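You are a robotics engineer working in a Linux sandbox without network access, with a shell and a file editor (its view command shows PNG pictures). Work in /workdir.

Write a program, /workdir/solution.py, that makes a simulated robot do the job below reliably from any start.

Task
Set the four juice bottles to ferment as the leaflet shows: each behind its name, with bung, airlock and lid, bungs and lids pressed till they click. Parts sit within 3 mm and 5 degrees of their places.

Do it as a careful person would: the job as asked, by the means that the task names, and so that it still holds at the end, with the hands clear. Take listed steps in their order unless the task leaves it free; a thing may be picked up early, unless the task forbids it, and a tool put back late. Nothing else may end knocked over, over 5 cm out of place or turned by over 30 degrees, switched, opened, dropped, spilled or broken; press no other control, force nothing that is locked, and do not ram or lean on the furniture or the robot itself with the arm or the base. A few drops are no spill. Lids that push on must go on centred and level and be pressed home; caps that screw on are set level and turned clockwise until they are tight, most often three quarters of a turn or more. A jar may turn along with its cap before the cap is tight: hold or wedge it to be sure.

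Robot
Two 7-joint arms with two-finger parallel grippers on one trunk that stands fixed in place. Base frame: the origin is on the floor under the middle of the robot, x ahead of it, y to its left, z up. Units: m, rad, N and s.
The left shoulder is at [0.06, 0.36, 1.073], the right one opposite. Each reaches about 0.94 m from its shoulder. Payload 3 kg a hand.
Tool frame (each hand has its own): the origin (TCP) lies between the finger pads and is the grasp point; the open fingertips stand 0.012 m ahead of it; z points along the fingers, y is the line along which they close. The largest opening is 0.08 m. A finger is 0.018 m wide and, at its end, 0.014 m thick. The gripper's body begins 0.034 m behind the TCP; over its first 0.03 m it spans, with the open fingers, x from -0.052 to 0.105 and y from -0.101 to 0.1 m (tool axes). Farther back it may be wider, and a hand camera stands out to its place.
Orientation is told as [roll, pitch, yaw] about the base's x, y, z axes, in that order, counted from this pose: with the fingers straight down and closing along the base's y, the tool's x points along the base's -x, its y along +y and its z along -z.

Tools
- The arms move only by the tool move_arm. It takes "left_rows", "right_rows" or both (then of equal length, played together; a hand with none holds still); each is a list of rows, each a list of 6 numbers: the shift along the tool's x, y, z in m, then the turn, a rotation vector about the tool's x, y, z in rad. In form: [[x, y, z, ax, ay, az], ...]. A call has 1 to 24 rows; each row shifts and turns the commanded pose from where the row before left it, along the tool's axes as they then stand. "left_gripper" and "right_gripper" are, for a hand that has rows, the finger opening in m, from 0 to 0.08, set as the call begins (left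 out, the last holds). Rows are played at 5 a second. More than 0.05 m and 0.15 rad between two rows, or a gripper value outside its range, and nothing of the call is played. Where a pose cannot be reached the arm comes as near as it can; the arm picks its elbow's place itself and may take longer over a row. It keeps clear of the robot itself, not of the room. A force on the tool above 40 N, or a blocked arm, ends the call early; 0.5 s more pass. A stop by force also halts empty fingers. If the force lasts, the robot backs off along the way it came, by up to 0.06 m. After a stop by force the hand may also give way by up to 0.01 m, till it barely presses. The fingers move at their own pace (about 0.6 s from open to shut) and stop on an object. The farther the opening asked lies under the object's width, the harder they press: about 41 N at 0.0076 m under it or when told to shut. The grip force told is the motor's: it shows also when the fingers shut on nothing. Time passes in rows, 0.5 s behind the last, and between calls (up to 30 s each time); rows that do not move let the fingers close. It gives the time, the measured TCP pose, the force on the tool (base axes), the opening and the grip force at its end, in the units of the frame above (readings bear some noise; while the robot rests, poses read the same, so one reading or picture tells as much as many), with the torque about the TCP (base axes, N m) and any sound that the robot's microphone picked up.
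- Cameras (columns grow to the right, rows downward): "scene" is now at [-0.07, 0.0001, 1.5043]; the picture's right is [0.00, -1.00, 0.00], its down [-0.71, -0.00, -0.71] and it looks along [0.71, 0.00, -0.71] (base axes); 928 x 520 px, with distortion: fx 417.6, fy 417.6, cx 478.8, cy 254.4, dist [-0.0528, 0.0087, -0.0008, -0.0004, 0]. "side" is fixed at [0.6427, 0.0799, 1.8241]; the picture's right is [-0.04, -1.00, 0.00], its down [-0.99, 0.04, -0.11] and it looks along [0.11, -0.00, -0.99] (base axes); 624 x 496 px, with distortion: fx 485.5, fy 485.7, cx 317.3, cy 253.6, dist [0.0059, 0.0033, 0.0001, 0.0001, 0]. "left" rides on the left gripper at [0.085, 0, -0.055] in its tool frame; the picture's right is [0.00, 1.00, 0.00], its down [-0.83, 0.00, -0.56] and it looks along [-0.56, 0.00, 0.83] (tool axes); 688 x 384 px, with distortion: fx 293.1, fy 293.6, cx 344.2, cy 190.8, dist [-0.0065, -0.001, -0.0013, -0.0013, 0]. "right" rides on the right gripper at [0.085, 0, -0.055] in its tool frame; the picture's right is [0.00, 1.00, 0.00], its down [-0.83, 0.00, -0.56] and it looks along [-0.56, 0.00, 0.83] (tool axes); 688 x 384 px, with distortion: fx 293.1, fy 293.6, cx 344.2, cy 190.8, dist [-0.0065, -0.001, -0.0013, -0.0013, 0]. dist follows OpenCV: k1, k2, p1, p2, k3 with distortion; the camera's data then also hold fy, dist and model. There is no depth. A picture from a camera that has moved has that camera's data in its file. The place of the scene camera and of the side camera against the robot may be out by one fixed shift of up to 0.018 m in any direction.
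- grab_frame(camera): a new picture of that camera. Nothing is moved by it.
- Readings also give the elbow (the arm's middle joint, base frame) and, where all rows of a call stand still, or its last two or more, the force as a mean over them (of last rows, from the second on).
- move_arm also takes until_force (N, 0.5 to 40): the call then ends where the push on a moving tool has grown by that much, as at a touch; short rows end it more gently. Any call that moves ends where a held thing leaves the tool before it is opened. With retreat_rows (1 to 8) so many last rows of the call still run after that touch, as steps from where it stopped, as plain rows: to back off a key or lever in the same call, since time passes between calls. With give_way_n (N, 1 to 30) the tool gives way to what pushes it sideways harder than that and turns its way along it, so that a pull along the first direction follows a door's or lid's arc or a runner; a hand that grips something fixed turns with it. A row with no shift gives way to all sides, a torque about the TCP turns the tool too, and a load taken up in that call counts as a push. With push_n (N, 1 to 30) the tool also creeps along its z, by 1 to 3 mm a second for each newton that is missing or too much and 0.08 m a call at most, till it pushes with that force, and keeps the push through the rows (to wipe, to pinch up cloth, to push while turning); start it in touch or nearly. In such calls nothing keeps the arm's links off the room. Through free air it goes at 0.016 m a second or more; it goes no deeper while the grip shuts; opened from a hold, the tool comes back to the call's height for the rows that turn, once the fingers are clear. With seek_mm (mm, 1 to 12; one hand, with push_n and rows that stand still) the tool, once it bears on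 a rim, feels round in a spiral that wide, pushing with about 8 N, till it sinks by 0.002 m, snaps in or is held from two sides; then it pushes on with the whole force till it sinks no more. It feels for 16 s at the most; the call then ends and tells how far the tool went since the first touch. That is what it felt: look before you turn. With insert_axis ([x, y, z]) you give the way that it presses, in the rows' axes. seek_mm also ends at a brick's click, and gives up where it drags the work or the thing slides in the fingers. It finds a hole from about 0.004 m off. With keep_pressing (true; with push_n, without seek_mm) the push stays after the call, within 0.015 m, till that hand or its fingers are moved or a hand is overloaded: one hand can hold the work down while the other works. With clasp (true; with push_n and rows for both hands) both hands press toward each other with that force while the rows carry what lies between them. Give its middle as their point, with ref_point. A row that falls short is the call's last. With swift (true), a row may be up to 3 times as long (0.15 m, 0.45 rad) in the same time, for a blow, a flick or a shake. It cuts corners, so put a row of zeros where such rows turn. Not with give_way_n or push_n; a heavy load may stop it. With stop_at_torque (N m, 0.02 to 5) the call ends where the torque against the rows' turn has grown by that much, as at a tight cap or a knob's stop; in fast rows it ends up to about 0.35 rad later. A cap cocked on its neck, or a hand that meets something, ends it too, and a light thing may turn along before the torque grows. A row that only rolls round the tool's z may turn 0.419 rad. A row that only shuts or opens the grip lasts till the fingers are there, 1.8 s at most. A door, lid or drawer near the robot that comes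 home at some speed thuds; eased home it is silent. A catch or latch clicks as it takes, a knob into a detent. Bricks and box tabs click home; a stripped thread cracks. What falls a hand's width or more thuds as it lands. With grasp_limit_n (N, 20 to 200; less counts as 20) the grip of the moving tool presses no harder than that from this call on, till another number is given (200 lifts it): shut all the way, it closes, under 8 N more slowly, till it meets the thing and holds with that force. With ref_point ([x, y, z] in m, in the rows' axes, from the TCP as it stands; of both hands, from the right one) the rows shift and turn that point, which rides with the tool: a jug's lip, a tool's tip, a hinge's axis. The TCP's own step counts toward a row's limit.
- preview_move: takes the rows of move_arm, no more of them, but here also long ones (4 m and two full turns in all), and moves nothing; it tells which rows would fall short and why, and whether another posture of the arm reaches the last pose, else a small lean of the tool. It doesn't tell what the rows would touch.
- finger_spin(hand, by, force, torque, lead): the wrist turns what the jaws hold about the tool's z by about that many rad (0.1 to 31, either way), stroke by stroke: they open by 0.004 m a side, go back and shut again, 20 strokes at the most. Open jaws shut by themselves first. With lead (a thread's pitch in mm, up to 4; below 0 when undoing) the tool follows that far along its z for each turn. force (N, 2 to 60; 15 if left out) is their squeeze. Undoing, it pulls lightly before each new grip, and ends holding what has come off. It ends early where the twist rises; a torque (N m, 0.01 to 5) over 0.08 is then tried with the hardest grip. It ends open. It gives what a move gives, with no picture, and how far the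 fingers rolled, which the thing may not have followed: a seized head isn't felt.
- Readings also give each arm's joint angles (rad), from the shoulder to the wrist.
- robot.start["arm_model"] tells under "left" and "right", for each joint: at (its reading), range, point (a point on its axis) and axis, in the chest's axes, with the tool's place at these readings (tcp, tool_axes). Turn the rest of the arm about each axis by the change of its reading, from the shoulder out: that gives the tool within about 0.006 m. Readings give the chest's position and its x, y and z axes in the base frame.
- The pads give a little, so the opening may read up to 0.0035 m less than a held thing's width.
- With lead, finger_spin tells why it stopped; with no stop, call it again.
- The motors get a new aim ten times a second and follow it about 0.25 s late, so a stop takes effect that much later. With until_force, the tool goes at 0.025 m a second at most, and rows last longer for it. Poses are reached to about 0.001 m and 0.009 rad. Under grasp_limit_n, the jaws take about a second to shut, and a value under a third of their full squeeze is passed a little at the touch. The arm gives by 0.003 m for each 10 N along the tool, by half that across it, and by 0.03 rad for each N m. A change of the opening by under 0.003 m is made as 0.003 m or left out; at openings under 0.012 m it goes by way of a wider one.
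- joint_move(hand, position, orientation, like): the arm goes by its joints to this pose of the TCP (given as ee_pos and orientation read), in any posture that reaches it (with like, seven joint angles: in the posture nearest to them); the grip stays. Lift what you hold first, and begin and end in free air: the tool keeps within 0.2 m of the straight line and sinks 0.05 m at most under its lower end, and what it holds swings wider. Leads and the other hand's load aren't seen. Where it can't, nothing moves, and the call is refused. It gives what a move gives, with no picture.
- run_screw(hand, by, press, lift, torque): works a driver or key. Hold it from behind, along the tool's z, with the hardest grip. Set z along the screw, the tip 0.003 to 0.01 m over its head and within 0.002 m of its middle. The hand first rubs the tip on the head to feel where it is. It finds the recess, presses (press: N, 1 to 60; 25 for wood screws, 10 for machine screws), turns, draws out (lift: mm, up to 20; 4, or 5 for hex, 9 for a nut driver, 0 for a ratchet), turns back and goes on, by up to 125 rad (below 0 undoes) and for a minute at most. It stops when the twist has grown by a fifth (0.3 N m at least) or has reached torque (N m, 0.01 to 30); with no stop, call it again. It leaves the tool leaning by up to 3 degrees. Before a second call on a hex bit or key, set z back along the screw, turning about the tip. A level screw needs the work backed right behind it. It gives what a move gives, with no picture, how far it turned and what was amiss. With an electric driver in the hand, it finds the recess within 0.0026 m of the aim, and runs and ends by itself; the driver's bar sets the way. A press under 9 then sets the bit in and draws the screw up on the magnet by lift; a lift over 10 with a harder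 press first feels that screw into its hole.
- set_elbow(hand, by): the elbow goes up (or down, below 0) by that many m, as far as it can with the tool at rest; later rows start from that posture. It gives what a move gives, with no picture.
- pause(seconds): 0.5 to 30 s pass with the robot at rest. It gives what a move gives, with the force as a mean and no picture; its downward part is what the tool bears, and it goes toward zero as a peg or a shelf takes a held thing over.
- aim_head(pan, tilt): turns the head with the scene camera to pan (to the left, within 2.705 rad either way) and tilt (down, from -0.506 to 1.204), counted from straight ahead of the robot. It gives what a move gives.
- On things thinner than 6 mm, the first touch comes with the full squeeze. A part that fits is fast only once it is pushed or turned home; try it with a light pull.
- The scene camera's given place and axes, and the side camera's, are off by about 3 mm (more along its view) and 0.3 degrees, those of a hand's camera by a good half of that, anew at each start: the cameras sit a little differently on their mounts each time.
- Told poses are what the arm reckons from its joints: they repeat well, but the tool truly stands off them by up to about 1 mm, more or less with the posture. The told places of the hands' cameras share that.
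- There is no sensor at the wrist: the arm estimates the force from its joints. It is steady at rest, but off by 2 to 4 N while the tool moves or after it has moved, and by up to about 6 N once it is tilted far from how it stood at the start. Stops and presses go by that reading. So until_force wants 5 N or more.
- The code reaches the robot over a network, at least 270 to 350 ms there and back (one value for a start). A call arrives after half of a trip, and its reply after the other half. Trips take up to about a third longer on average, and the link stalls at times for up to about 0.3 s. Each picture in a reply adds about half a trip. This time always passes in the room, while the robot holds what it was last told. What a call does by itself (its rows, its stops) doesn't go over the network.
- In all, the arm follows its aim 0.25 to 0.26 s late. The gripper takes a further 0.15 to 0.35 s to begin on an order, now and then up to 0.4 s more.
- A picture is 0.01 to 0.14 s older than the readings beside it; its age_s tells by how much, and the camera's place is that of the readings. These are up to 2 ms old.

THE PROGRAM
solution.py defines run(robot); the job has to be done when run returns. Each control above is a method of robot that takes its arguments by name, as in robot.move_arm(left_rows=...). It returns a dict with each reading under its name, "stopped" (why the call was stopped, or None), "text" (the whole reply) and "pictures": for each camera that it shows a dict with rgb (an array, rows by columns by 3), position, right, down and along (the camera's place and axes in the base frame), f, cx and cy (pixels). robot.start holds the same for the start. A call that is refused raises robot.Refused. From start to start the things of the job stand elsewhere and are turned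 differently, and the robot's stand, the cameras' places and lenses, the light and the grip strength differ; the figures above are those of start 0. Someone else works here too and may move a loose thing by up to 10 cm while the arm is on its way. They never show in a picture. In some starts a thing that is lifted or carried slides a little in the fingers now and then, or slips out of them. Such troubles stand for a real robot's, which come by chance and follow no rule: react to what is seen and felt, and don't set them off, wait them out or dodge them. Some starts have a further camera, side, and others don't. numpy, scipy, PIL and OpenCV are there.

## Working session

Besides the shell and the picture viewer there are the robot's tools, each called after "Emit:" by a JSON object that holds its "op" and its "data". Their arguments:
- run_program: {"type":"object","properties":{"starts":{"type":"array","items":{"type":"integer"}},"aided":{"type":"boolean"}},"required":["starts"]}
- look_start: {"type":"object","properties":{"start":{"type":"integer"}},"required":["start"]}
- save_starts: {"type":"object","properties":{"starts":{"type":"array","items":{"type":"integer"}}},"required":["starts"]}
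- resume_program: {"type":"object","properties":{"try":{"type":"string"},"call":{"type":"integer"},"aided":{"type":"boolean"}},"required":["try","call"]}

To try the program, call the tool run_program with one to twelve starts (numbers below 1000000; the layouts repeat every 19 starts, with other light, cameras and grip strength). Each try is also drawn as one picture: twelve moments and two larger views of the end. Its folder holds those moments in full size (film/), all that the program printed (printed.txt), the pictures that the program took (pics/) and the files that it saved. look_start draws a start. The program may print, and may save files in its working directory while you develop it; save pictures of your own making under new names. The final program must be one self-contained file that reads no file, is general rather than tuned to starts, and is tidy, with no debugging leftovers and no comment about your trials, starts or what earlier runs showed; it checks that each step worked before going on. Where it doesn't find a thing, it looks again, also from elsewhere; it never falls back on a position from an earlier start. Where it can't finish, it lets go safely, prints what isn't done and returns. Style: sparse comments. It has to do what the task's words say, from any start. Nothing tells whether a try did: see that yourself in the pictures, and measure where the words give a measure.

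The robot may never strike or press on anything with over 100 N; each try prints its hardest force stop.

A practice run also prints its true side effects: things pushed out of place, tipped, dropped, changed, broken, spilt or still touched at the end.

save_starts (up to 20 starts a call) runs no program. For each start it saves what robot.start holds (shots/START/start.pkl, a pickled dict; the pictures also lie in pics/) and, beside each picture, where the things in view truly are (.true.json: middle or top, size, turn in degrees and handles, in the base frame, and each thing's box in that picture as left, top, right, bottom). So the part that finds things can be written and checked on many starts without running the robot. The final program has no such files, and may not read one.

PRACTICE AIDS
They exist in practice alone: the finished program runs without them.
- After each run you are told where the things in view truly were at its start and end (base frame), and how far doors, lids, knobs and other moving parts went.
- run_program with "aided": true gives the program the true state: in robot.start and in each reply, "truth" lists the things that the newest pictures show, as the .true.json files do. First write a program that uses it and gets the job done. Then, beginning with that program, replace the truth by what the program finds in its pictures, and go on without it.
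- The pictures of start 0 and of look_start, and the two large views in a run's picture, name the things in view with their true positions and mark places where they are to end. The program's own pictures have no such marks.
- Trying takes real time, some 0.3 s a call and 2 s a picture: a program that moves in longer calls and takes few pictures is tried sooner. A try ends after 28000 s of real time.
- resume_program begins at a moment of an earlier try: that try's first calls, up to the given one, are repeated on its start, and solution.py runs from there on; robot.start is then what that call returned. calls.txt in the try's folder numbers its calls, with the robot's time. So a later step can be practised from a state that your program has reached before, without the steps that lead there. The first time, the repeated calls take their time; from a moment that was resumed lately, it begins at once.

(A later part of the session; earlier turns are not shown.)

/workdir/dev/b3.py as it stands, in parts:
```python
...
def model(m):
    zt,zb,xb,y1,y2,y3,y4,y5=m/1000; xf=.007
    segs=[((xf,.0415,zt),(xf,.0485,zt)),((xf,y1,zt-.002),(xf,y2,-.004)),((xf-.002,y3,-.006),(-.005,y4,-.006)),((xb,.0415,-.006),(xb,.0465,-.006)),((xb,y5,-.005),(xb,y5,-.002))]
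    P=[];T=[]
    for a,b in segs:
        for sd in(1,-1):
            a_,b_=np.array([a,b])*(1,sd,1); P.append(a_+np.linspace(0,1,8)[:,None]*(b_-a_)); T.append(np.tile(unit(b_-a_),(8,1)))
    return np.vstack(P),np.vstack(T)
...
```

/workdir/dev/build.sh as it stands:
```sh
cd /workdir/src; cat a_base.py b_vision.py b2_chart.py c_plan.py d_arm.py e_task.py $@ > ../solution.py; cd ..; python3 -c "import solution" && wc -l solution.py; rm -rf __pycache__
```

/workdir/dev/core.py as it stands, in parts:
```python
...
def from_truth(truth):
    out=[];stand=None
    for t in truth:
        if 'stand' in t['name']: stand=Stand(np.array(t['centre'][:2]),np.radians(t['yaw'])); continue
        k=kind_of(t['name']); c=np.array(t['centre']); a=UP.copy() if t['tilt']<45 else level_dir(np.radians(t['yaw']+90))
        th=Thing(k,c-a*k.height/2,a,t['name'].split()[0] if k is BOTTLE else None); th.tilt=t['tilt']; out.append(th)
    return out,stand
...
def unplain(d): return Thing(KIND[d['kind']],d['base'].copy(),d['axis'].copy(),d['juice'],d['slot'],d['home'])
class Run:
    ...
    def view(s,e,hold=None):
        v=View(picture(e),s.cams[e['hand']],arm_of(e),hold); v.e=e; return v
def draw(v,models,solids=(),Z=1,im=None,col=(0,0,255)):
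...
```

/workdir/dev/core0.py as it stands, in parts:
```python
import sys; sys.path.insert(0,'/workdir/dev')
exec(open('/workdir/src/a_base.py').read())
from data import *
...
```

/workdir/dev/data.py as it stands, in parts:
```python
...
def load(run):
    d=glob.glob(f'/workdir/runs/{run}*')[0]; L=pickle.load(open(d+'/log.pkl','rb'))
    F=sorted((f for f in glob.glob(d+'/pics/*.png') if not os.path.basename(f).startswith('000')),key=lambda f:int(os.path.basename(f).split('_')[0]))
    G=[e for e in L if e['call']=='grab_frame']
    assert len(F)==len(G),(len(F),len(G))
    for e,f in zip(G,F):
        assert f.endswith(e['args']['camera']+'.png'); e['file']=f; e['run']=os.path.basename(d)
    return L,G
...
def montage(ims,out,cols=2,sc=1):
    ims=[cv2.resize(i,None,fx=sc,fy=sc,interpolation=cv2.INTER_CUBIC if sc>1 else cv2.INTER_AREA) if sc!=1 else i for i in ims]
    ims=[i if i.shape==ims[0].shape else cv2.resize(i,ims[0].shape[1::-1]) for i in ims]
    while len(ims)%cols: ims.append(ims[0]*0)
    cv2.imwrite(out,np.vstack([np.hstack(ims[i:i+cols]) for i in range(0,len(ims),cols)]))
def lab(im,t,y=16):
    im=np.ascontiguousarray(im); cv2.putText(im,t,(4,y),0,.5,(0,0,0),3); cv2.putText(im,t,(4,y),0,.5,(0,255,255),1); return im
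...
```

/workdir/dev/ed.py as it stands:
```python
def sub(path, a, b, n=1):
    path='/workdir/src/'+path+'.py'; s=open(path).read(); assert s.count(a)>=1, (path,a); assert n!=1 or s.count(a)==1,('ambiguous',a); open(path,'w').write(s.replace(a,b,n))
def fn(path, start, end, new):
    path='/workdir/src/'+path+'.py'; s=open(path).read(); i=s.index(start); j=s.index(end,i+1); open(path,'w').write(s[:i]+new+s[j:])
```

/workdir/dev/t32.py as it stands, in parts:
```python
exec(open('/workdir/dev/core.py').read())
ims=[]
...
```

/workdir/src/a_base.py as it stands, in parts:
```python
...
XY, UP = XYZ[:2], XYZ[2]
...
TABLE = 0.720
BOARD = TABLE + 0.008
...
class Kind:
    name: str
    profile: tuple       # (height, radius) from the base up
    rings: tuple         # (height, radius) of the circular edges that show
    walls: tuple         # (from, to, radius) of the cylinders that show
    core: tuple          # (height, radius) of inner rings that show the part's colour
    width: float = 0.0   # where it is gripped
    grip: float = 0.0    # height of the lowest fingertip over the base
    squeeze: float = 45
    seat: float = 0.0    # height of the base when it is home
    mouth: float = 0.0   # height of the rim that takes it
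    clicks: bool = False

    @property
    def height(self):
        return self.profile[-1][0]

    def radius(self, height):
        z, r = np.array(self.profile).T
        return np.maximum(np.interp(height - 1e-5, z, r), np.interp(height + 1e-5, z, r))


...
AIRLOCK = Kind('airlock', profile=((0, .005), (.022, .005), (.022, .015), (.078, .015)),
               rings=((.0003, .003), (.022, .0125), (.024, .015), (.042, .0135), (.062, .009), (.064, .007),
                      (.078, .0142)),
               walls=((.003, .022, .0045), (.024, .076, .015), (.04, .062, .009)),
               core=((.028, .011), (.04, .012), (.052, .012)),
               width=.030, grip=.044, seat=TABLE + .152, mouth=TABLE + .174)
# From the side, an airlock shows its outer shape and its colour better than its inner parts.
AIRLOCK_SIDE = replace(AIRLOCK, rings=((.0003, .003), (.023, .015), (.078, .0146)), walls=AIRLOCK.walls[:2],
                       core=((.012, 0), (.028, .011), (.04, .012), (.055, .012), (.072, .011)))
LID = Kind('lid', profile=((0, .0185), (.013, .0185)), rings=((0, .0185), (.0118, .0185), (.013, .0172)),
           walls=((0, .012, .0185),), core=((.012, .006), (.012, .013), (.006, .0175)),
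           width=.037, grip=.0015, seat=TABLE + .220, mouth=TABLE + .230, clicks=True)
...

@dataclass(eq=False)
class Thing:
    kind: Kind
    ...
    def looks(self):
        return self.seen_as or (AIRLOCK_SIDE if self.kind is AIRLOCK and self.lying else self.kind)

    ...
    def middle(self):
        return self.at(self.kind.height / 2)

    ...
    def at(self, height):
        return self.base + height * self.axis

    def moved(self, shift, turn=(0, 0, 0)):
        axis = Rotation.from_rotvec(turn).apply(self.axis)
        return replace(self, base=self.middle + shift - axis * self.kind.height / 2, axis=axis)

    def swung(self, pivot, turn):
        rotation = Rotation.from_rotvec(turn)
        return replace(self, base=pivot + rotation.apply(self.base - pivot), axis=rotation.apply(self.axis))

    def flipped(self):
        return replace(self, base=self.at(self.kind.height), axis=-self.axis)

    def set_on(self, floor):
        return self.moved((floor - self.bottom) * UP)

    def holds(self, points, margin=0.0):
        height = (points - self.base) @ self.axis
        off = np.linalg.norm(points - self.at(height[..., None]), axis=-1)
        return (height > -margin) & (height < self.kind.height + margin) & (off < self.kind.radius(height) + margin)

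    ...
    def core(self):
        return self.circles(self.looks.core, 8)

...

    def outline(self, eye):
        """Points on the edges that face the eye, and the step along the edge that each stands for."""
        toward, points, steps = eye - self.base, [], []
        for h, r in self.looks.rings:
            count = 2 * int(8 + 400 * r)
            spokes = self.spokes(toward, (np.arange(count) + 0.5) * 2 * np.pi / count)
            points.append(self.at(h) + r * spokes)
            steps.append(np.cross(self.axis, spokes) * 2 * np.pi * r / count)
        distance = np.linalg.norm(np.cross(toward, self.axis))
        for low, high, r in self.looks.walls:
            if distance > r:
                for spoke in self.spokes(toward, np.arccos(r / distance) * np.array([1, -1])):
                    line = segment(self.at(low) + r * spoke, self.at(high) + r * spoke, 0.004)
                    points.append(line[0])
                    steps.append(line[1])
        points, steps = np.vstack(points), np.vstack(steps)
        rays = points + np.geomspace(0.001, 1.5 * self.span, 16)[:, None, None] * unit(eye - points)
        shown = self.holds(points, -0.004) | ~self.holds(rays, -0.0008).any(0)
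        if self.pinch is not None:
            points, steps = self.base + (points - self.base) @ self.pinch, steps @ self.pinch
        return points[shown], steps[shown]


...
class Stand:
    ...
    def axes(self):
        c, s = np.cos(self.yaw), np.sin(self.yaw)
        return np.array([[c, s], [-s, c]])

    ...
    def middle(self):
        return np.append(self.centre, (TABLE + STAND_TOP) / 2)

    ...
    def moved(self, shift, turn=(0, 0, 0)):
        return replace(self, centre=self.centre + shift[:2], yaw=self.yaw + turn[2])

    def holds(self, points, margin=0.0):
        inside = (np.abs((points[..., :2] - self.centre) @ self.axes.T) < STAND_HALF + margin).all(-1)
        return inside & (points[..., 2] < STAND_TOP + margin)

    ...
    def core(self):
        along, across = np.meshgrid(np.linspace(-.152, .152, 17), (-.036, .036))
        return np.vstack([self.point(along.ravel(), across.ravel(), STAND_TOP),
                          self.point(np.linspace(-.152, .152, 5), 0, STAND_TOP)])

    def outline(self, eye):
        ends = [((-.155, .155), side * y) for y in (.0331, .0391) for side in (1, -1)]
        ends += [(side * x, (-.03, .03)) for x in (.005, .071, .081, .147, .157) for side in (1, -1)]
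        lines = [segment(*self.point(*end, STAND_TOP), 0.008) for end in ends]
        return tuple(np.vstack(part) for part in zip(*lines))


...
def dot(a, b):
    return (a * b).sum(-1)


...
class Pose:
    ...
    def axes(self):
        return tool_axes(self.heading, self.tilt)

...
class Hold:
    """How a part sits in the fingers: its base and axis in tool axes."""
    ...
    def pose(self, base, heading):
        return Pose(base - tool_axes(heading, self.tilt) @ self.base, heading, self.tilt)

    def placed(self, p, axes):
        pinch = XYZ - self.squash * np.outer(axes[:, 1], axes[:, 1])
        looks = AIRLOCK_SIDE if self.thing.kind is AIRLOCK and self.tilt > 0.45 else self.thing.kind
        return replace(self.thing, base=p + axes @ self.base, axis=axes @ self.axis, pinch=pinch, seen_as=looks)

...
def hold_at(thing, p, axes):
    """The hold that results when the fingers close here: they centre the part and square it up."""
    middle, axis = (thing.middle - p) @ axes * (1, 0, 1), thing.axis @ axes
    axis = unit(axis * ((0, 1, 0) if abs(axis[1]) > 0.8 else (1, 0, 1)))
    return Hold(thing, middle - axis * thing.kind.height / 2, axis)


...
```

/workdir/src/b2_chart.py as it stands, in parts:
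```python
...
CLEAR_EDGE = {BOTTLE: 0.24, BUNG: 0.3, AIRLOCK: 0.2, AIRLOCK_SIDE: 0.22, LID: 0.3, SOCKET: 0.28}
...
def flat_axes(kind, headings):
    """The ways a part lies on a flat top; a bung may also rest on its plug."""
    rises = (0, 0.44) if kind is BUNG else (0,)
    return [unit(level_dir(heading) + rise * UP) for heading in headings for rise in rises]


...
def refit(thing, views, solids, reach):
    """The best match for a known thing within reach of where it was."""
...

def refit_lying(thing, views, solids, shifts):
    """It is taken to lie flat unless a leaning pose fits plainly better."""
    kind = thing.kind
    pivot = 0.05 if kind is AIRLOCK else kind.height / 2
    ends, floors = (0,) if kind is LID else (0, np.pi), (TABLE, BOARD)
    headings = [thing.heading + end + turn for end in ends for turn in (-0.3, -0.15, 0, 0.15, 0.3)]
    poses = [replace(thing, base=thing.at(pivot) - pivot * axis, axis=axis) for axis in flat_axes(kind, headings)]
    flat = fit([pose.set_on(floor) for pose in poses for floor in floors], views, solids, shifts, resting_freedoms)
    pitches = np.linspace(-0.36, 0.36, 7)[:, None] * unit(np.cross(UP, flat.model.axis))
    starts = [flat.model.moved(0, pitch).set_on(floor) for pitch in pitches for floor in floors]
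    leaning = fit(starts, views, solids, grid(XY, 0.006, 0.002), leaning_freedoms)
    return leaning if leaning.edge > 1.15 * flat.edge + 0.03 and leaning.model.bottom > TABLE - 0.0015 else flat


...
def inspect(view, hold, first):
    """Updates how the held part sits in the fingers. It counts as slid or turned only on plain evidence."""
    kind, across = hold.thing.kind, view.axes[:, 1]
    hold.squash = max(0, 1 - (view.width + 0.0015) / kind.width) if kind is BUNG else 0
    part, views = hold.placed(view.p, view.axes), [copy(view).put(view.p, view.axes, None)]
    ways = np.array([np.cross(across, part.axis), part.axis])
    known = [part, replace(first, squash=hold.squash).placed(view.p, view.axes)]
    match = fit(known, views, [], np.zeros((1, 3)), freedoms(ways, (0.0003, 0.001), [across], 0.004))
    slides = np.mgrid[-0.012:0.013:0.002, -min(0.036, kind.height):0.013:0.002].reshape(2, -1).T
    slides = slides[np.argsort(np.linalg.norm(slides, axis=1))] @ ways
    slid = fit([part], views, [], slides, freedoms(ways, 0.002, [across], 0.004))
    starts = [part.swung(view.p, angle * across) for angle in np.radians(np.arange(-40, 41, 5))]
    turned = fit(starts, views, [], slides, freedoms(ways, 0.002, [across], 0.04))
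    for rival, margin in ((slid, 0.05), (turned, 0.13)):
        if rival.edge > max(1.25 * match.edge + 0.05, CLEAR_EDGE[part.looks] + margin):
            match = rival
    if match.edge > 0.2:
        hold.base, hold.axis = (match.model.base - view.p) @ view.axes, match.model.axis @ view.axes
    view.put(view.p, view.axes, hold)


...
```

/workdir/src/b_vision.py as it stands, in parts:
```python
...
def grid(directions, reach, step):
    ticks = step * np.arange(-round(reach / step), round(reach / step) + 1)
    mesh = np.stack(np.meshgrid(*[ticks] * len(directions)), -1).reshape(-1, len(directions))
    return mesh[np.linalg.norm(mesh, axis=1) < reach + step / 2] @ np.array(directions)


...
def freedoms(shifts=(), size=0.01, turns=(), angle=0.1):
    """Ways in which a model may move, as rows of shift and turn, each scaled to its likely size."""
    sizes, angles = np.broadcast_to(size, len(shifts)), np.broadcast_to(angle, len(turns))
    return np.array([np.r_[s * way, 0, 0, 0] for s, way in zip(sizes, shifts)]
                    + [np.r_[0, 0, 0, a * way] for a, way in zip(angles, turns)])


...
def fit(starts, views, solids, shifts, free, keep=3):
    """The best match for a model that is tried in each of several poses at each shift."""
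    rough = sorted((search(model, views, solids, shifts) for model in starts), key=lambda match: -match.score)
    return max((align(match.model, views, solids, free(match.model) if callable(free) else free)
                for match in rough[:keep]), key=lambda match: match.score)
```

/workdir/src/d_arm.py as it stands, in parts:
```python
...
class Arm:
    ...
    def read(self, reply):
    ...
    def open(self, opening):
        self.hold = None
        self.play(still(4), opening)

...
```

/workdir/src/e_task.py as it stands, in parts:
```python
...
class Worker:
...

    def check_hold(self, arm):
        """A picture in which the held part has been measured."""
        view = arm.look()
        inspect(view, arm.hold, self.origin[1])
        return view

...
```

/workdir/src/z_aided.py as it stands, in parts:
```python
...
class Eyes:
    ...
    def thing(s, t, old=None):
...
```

```bash
cd /workdir; cat > dev/mk_side.py <<'E'
# collects views of side-on airlocks (held or lying) with truth
exec(open('/workdir/dev/core.py').read())
import os
out=[]
for d in sorted(glob.glob('/workdir/runs/0*')):
    run=os.path.basename(d)
    if not os.path.exists(d+'/log.pkl') or not '008'<=run[:3]<='015' or run[:3] in ('013','014'): continue
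    L=pickle.load(open(d+'/log.pkl','rb'))
    if not any(t['name'].endswith('airlock') and t['tilt']>45 for e in L for t in e['reply'].get('truth') or []): continue
    try: R=Run(run)
    except Exception as x: print(run,x); continue
    for e in R.G:
        T,_=from_truth(e['reply'].get('truth') or [])
        if e.get('hold') and e['hold'][0]['kind']=='airlock' and np.arctan2(-e['hold'][2][0],-e['hold'][2][2])>.45:
            mid=e['p']+e['axes']@(e['hold'][1]+e['hold'][2]*.039)
            t=min((t for t in T if t.kind is AIRLOCK),key=lambda t:np.linalg.norm(t.middle-mid),default=None)
            if t is None or np.linalg.norm(t.middle-mid)>.03 or 3<t.tilt<88 or t.tilt>92: continue
            if t.lying and dot(t.axis,e['axes']@e['hold'][2])<0: t=t.flipped()
            out.append(('held',run,e['n'],t.base,t.axis))
        elif not e.get('hold'):
            for t in T:
                if t.kind is AIRLOCK and 88<t.tilt<92:
                    k=[unplain(x) for x in e['things'] if x['kind']=='airlock']
                    k=[x for x in k if np.linalg.norm(x.middle-t.middle)<.01]
                    if k and (e.get('tag')=='grasp' and np.linalg.norm(e['p']-t.middle)<.12 or e.get('charts')):
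                        if dot(t.axis,k[0].axis)<0: t=t.flipped()
                        out.append(('chart' if e.get('charts') else 'near',run,e['n'],t.base,t.axis))
pickle.dump(out,open('/workdir/dev/side.pkl','wb'))
import collections; print(collections.Counter(o[0] for o in out))
E
python3 dev/mk_side.py
cat > dev/t33.py <<'E'
exec(open('/workdir/dev/core.py').read())
import itertools
S=pickle.load(open('/workdir/dev/side.pkl','rb'))
src=open('/workdir/src/a_base.py').read()
i=src.index('    def outline(self, eye):'); j=src.index('@dataclass(eq=False)\nclass Stand')
import textwrap
def mk(depth):
    g={}; exec(textwrap.dedent(src[i:j]).replace('-0.004)','-%g)'%depth),globals(),g); return g['outline']
A0=AIRLOCK_SIDE
V={'old':(A0,.004),
   'wall':(replace(A0,walls=A0.walls+((.025,.044,.0133),)),.0012),
   'wall+ring':(replace(A0,walls=A0.walls+((.025,.044,.0133),),rings=A0.rings+((.0245,.0133),)),.0012),
   'wall+cap':(replace(A0,walls=A0.walls+((.025,.044,.0133),(.044,.062,.009)),rings=A0.rings+((.0245,.0133),)),.0012),
   'long':(replace(A0,walls=A0.walls+((.025,.07,.0133),),rings=A0.rings+((.0245,.0133),)),.0012)}
res={}
for run,items in itertools.groupby(S,key=lambda s:s[1]):
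    R=Run(run)
    for what,_,n,b,a in items:
        k=[i for i,e in enumerate(R.G) if e['n']==n][0]; e=R.G[k]; t=Thing(AIRLOCK,b,a)
        vs=[R.view(x) for x in R.G[k-5:k+1]] if what=='chart' else [R.view(e)]
        for name,(K,depth) in V.items():
            AIRLOCK_SIDE=K; Thing.outline=mk(depth); v=vs[0]
            if what=='held':
                h0=hold_at(t,e['p'],e['axes']); part=h0.placed(v.p,v.axes); across=v.axes[:,1]
                ways=np.array([np.cross(across,part.axis),part.axis])
                m=fit([part],vs,[],np.zeros((1,3)),freedoms(ways,(0.0003,0.001),[across],0.004))
                slides=np.mgrid[-0.012:0.013:0.002,-0.036:0.013:0.002].reshape(2,-1).T; slides=slides[np.argsort(np.linalg.norm(slides,axis=1))]@ways
                tu=fit([part.swung(v.p,x*across) for x in np.radians(np.arange(-40,41,5))],vs,[],slides,freedoms(ways,.002,[across],.04))
                far=np.linalg.norm(tu.model.base-part.base)>.003
                res.setdefault((what,name),[]).append([m.edge,1000*np.linalg.norm(m.model.base-part.base),far,far*(tu.edge-1.25*m.edge)+(not far)*-.3])
            else:
                W=[unplain(x) for x in e['things']]; W=[x for x in W if np.linalg.norm(x.middle-t.middle)>.012]
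                m=refit(t.moved(np.array([.002,-.002,0])),vs,W,.012)
                if m.shown>.2: res.setdefault((what,name),[]).append([m.edge,1000*np.linalg.norm((m.model.middle-t.middle)[:2]),1000*(m.model.middle-t.middle)[2],np.degrees(np.arccos(min(1,dot(m.model.axis,t.axis))))])
for k in sorted(res):
    a=np.array(res[k],float); print(k,len(a),'mean',a.mean(0),'min',a.min(0),'max',a.max(0))
E
time python3 dev/t33.py
```

```text
Traceback (most recent call last):
  File "/workdir/dev/mk_side.py", line 23, in <module>
    k=[unplain(x) for x in e['things'] if x['kind']=='airlock']
                           ~^^^^^^^^^^
KeyError: 'things'
Traceback (most recent call last):
  File "/workdir/dev/t33.py", line 3, in <module>
    S=pickle.load(open('/workdir/dev/side.pkl','rb'))
                  ~~~~^^^^^^^^^^^^^^^^^^^^^^^^^^^^^^
FileNotFoundError: [Errno 2] No such file or directory: '/workdir/dev/side.pkl'

real	0m0.382s
user	0m0.532s
sys	0m0.044s
```

```bash
cd /workdir; sed -i "s/for x in e\['things'\] if x/for x in e.get('things',[]) if x/" dev/mk_side.py; python3 dev/mk_side.py && time python3 dev/t33.py
```

```text
Traceback (most recent call last):
  File "/workdir/dev/mk_side.py", line 14, in <module>
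    if e.get('hold') and e['hold'][0]['kind']=='airlock' and np.arctan2(-e['hold'][2][0],-e['hold'][2][2])>.45:
                         ~~~~~~~~~~~~^^^^^^^^
IndexError: only integers, slices (`:`), ellipsis (`...`), numpy.newaxis (`None`) and integer or boolean arrays are valid indices
```

```bash
cd /workdir; sed -i "s/'008'<=run/'009'<=run/" dev/mk_side.py; python3 dev/mk_side.py && time python3 dev/t33.py
```

```text
Traceback (most recent call last):
  File "/workdir/dev/mk_side.py", line 14, in <module>
    if e.get('hold') and e['hold'][0]['kind']=='airlock' and np.arctan2(-e['hold'][2][0],-e['hold'][2][2])>.45:
                         ~~~~~~~~~~~~^^^^^^^^
IndexError: only integers, slices (`:`), ellipsis (`...`), numpy.newaxis (`None`) and integer or boolean arrays are valid indices
```

```bash
cd /workdir; sed -i "s/'009'<=run/'010'<=run/" dev/mk_side.py; python3 dev/mk_side.py && time python3 dev/t33.py
```

```text
Counter({'held': 64, 'near': 56, 'chart': 14})
('chart', 'long') 14 mean [ 0.38  2.   -0.03  0.89] min [ 0.35  0.91 -0.04  0.26] max [ 0.47  3.36 -0.01  1.43]
('chart', 'old') 14 mean [ 0.37  1.94 -0.02  1.35] min [ 0.31  0.79 -0.04  0.12] max [0.47 3.21 0.01 2.01]
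('chart', 'wall') 14 mean [ 0.39  1.93 -0.02  1.27] min [ 0.35  0.79 -0.04  0.06] max [ 0.49  3.29 -0.01  1.89]
('chart', 'wall+cap') 14 mean [ 0.35  1.93 -0.02  0.62] min [ 0.31  0.92 -0.03  0.08] max [ 0.43  3.28 -0.01  1.09]
('chart', 'wall+ring') 14 mean [ 0.35  2.03 -0.02  1.24] min [ 0.31  0.92 -0.03  0.01] max [ 0.44  3.42 -0.01  1.92]
('held', 'long') 64 mean [ 0.34  0.38  0.56 -0.19] min [ 0.17  0.06  0.   -0.3 ] max [0.49 1.27 1.   0.11]
('held', 'old') 64 mean [ 0.41  0.54  0.72 -0.17] min [ 0.11  0.04  0.   -0.42] max [0.62 1.81 1.   0.23]
('held', 'wall') 64 mean [ 0.4   0.54  0.58 -0.19] min [ 0.12  0.06  0.   -0.39] max [0.61 1.81 1.   0.22]
('held', 'wall+cap') 64 mean [ 0.36  0.39  0.44 -0.21] min [ 0.18  0.07  0.   -0.3 ] max [0.47 1.28 1.   0.06]
('held', 'wall+ring') 64 mean [ 0.34  0.38  0.62 -0.17] min [ 0.16  0.07  0.   -0.3 ] max [0.48 1.27 1.   0.13]
('near', 'long') 56 mean [ 0.49  1.25 -0.19  3.62] min [ 0.31  0.02 -7.98  0.  ] max [  0.66  25.07   0.   179.29]
('near', 'old') 56 mean [ 0.58  1.47 -0.3   3.61] min [ 0.36  0.07 -7.99  0.  ] max [  0.78  25.01   7.99 179.26]
('near', 'wall') 56 mean [ 0.56  0.92 -0.47  0.43] min [ 0.35  0.07 -7.99  0.  ] max [0.75 3.02 0.06 2.46]
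('near', 'wall+cap') 56 mean [ 0.46  1.29 -0.19  3.62] min [ 0.31  0.19 -7.98  0.01] max [  0.62  25.06   0.01 179.3 ]
('near', 'wall+ring') 56 mean [ 0.49  1.28 -0.19  3.64] min [ 0.3   0.19 -7.98  0.01] max [  0.65  25.06   0.01 179.27]
real	2m14.183s
user	2m13.018s
sys	0m0.743s
```

```bash
cd /workdir; cat > dev/t34.py <<'E'
exec(open('/workdir/dev/core.py').read())
import textwrap,os
src=open('/workdir/src/a_base.py').read()
i=src.index('    def outline(self, eye):'); j=src.index('@dataclass(eq=False)\nclass Stand')
def mk(depth):
    g={}; exec(textwrap.dedent(src[i:j]).replace('-0.004)','-%g)'%depth),globals(),g); return g['outline']
O={d:mk(d) for d in (.004,.0012)}
res={}
for d in sorted(glob.glob('/workdir/runs/015*')):
    R=Run(os.path.basename(d))
    for e in R.G:
        if e.get('tag') not in ('grasp','finish','check_hold'): continue
        T,_=from_truth(e['reply'].get('truth') or []); W=[unplain(x) for x in e['things']]
        A=[t for t in T if t.kind is AIRLOCK and t.tilt<2 and np.linalg.norm((t.middle-e['p'])[:2])<.05 and e['p'][2]-t.middle[2]<.16]
        if not A: continue
        t=A[0]; hold=None
        held=bool(e['hold'] and e['hold'][0]['kind']=='airlock')
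        if held and (np.linalg.norm(t.middle-e['p'])>.03 or e['hold'][2][2]>-.9): continue
        if e['hold'] and not held: hold=Hold(unplain(e['hold'][0]),*e['hold'][1:])
        v=R.view(e,hold); W=[] if held else [x for x in W if np.linalg.norm(x.middle-t.middle)>.012]
        for k,o in O.items():
            Thing.outline=o
            m=fit([t],[v],W,grid(XY,.008,.001) if not held else np.zeros((1,3)),resting_freedoms)
            if m.shown>.2: res.setdefault((held,e['tag'],k),[]).append([m.edge,1000*np.linalg.norm((m.model.middle-t.middle)[:2]),1000*(m.model.middle-t.middle)[2]])
for k in sorted(res):
    a=np.array(res[k],float); print(k,len(a),'mean',a.mean(0),'min',a.min(0),'max',a.max(0))
E
time python3 dev/t34.py
cat > dev/t35.py <<'E'
exec(open('/workdir/dev/core.py').read())
import itertools
S=[s for s in pickle.load(open('/workdir/dev/side.pkl','rb')) if s[0]=='near']; ims=[]
for run,items in itertools.groupby(S,key=lambda s:s[1]):
    R=Run(run)
    for what,_,n,b,a in items:
        e=[e for e in R.G if e['n']==n][0]; t=Thing(AIRLOCK,b,a); v=R.view(e)
        W=[unplain(x) for x in e['things']]; W=[x for x in W if np.linalg.norm(x.middle-t.middle)>.012]
        m=refit(t.moved(np.array([.002,-.002,0])),[v],W,.012)
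        if m.shown>.2 and (np.linalg.norm(m.model.middle-t.middle)>.004):
            print(run,n,m.edge,m.fill,m.shown,1000*(m.model.middle-t.middle),dot(m.model.axis,t.axis)); ims.append(lab(draw(v,[m.model],im=draw(v,[t],col=(0,255,0))),'%s %d'%(run,n)))
montage(ims,'/workdir/dev/a.png',2)
E
python3 dev/t35.py
```

```text
(False, 'check_hold', 0.0012) 95 mean [0.34 0.96 0.03] min [ 0.22  0.07 -2.67] max [0.57 3.45 2.53]
(False, 'check_hold', 0.004) 95 mean [0.46 0.85 0.18] min [ 0.26  0.08 -2.55] max [0.67 2.18 2.62]
(False, 'finish', 0.0012) 93 mean [ 0.35  1.24 -0.07] min [ 0.21  0.02 -2.53] max [0.54 7.31 2.07]
(False, 'finish', 0.004) 85 mean [ 0.48  1.18 -0.09] min [ 0.17  0.06 -2.76] max [0.7  7.42 2.28]
(False, 'grasp', 0.0012) 96 mean [ 0.4   1.12 -0.79] min [ 0.29  0.14 -1.93] max [0.5  2.17 3.24]
(False, 'grasp', 0.004) 96 mean [ 0.48  1.2  -0.8 ] min [ 0.33  0.08 -2.27] max [0.61 2.77 3.98]
(True, 'check_hold', 0.0012) 125 mean [ 0.28  0.78 -0.03] min [ 0.19  0.17 -2.09] max [0.39 2.79 1.39]
(True, 'check_hold', 0.004) 125 mean [0.35 0.81 0.  ] min [ 0.22  0.14 -1.98] max [0.46 2.39 1.32]
012_start145 222 0.5556051473434375 0.9925925925925927 1.0 [ 2.91  0.73 -7.98] 0.9999948714355628
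012_start145 264 0.5488565243595958 0.9925925925925927 1.0 [-0.4   1.62 -7.99] 0.9999994262315887
015_start202 214 0.5412418577434672 0.9925925925925927 1.0 [ 0.37  1.95 -7.99] 0.9999686423621448
015_start202 230 0.40937440518876267 0.9925925925925927 1.0 [-2.61  0.54  7.99] 0.9999576680040225
015_start208 267 0.41129818337912055 0.9925925925925927 1.0 [-9.32 23.21 -0.07] -0.9999163068452273
real	0m31.418s
user	0m31.161s
sys	0m0.967s
```

View /workdir/dev/a.png

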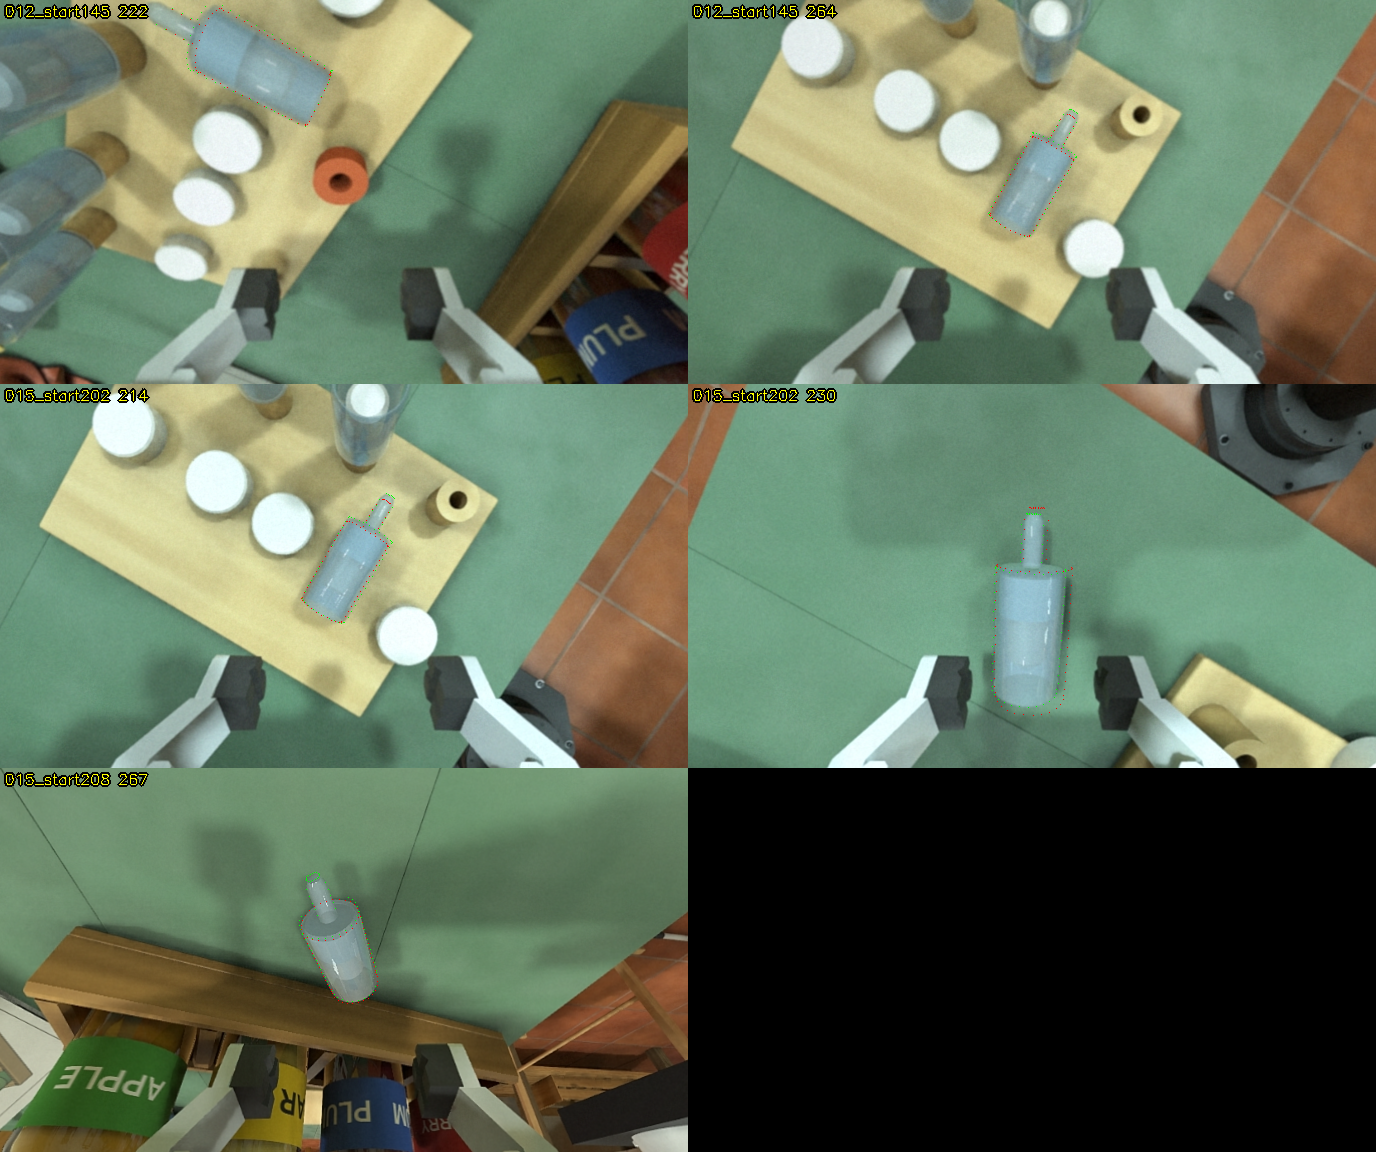

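```bash
cd /workdir; cat > dev/p2.py <<'E'
from ed import *
sub('a_base','''    clicks: bool = False
''','''    clicks: bool = False
    skin: float = 0.004  # edges deeper inside than this show through
''')
fn('a_base','# From the side, an airlock','LID = Kind(','''# From the side, an airlock shows its walls, its water and its colour better than its inner rings.
AIRLOCK_SIDE = replace(AIRLOCK, rings=((.0003, .003), (.023, .015), (.078, .0146)), skin=.0012,
                       walls=AIRLOCK.walls[:2] + ((.025, .044, .0133), (.044, .062, .009)),
                       core=((.012, 0), (.028, .011), (.04, .012), (.055, .012), (.072, .011)))
''')
sub('a_base','self.holds(points, -0.004)','self.holds(points, -self.looks.skin)')
fn('b2_chart','def refit_lying','    pitches = np','''def refit_lying(thing, views, solids, shifts):
    """It is taken to lie flat and the same way round unless another pose fits plainly better."""
    kind, floors = thing.kind, (TABLE, BOARD)
    pivot = 0.05 if kind is AIRLOCK else kind.height / 2
    flat = None
    for end in (0,) if kind is LID else (0, np.pi):
        axes = flat_axes(kind, thing.heading + end + np.linspace(-0.3, 0.3, 5))
        poses = [replace(thing, base=thing.at(pivot) - pivot * axis, axis=axis) for axis in axes]
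        match = fit([pose.set_on(floor) for pose in poses for floor in floors], views, solids, shifts, resting_freedoms)
        flat = flat if flat and match.score < flat.score + 0.03 else match
''')
sub('b2_chart','''        if rival.edge > max(1.25 * match.edge + 0.05, CLEAR_EDGE[part.looks] + margin):
''','''        gripped = np.linalg.norm(np.cross(rival.model.base - view.p, rival.model.axis)) < 0.013
        plain = rival.edge > max(1.25 * match.edge + 0.05, CLEAR_EDGE[part.looks] + margin)
        if gripped and plain and rival.fill > match.fill - 0.1:
''')
E
cd dev; python3 p2.py; cd ..; sh dev/build.sh z_log.py; python3 dev/t35.py; time python3 dev/t_hold.py 015_start202 015_start208 015_start211 015_start204 015_start209 012_start145 012_start133 012_start134 012_start141 012_start149 012_start151
```

```text
2026 solution.py
012_start145 222 0.48351821018430985 0.9925925925925927 1.0 [ 2.91  0.73 -7.98] 0.999998975427103
012_start145 285 airlock [-3.08 -0.    2.08] -0.05509066763072557 0.3194945204570995 65
012_start145 287 airlock [-2.7  -0.    1.88] -0.05711353110201571 0.2769392146835679 65
bottle 132 mean [-0.09  0.    0.06 -0.03  0.5 ] sd [0.41 0.   0.47 0.11 0.05] min edge 0.3973020164764396
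    slides missed 6 of 44 [[2.1, -0.8, 0.1, 2.6], [7.6, -0.2, 0.1, 7.0], [6.9, 0.0, -0.0, 6.9], [3.7, -0.6, -0.0, 3.4], [3.6, -0.2, 0.1, 2.9], [3.5, -0.3, 0.1, 2.6]]
bung 136 mean [-0.06  0.   -0.21 -0.02  0.56] sd [0.18 0.   0.55 0.04 0.07] min edge 0.2740518930057539
    slides missed 3 of 53 [[7.0, -18.6, -0.0, 10.6], [6.7, -0.0, -0.0, 6.7], [3.6, -0.0, 0.0, 3.6]]
airlock 150 mean [-0.07  0.   -0.06  0.05  0.36] sd [0.43 0.   0.5  0.08 0.07] min edge 0.21421057703213395
    slides missed 18 of 59 [[6.9, -0.0, 0.0, 6.9], [2.2, -0.0, -0.0, 2.9], [5.9, 0.0, 0.1, 4.0], [6.3, -1.3, 2.3, -2.5], [7.3, -0.0, -0.0, 7.3], [3.4, -0.0, 0.0, 3.6]]
lid 99 mean [-0.03  0.   -0.22  0.    0.59] sd [0.18 0.   0.4  0.08 0.07] min edge 0.43824324322076796
    slides missed 1 of 37 [[7.8, -2.8, 1.0, 0.9]]
real	1m28.816s
user	1m28.190s
sys	0m1.109s
```

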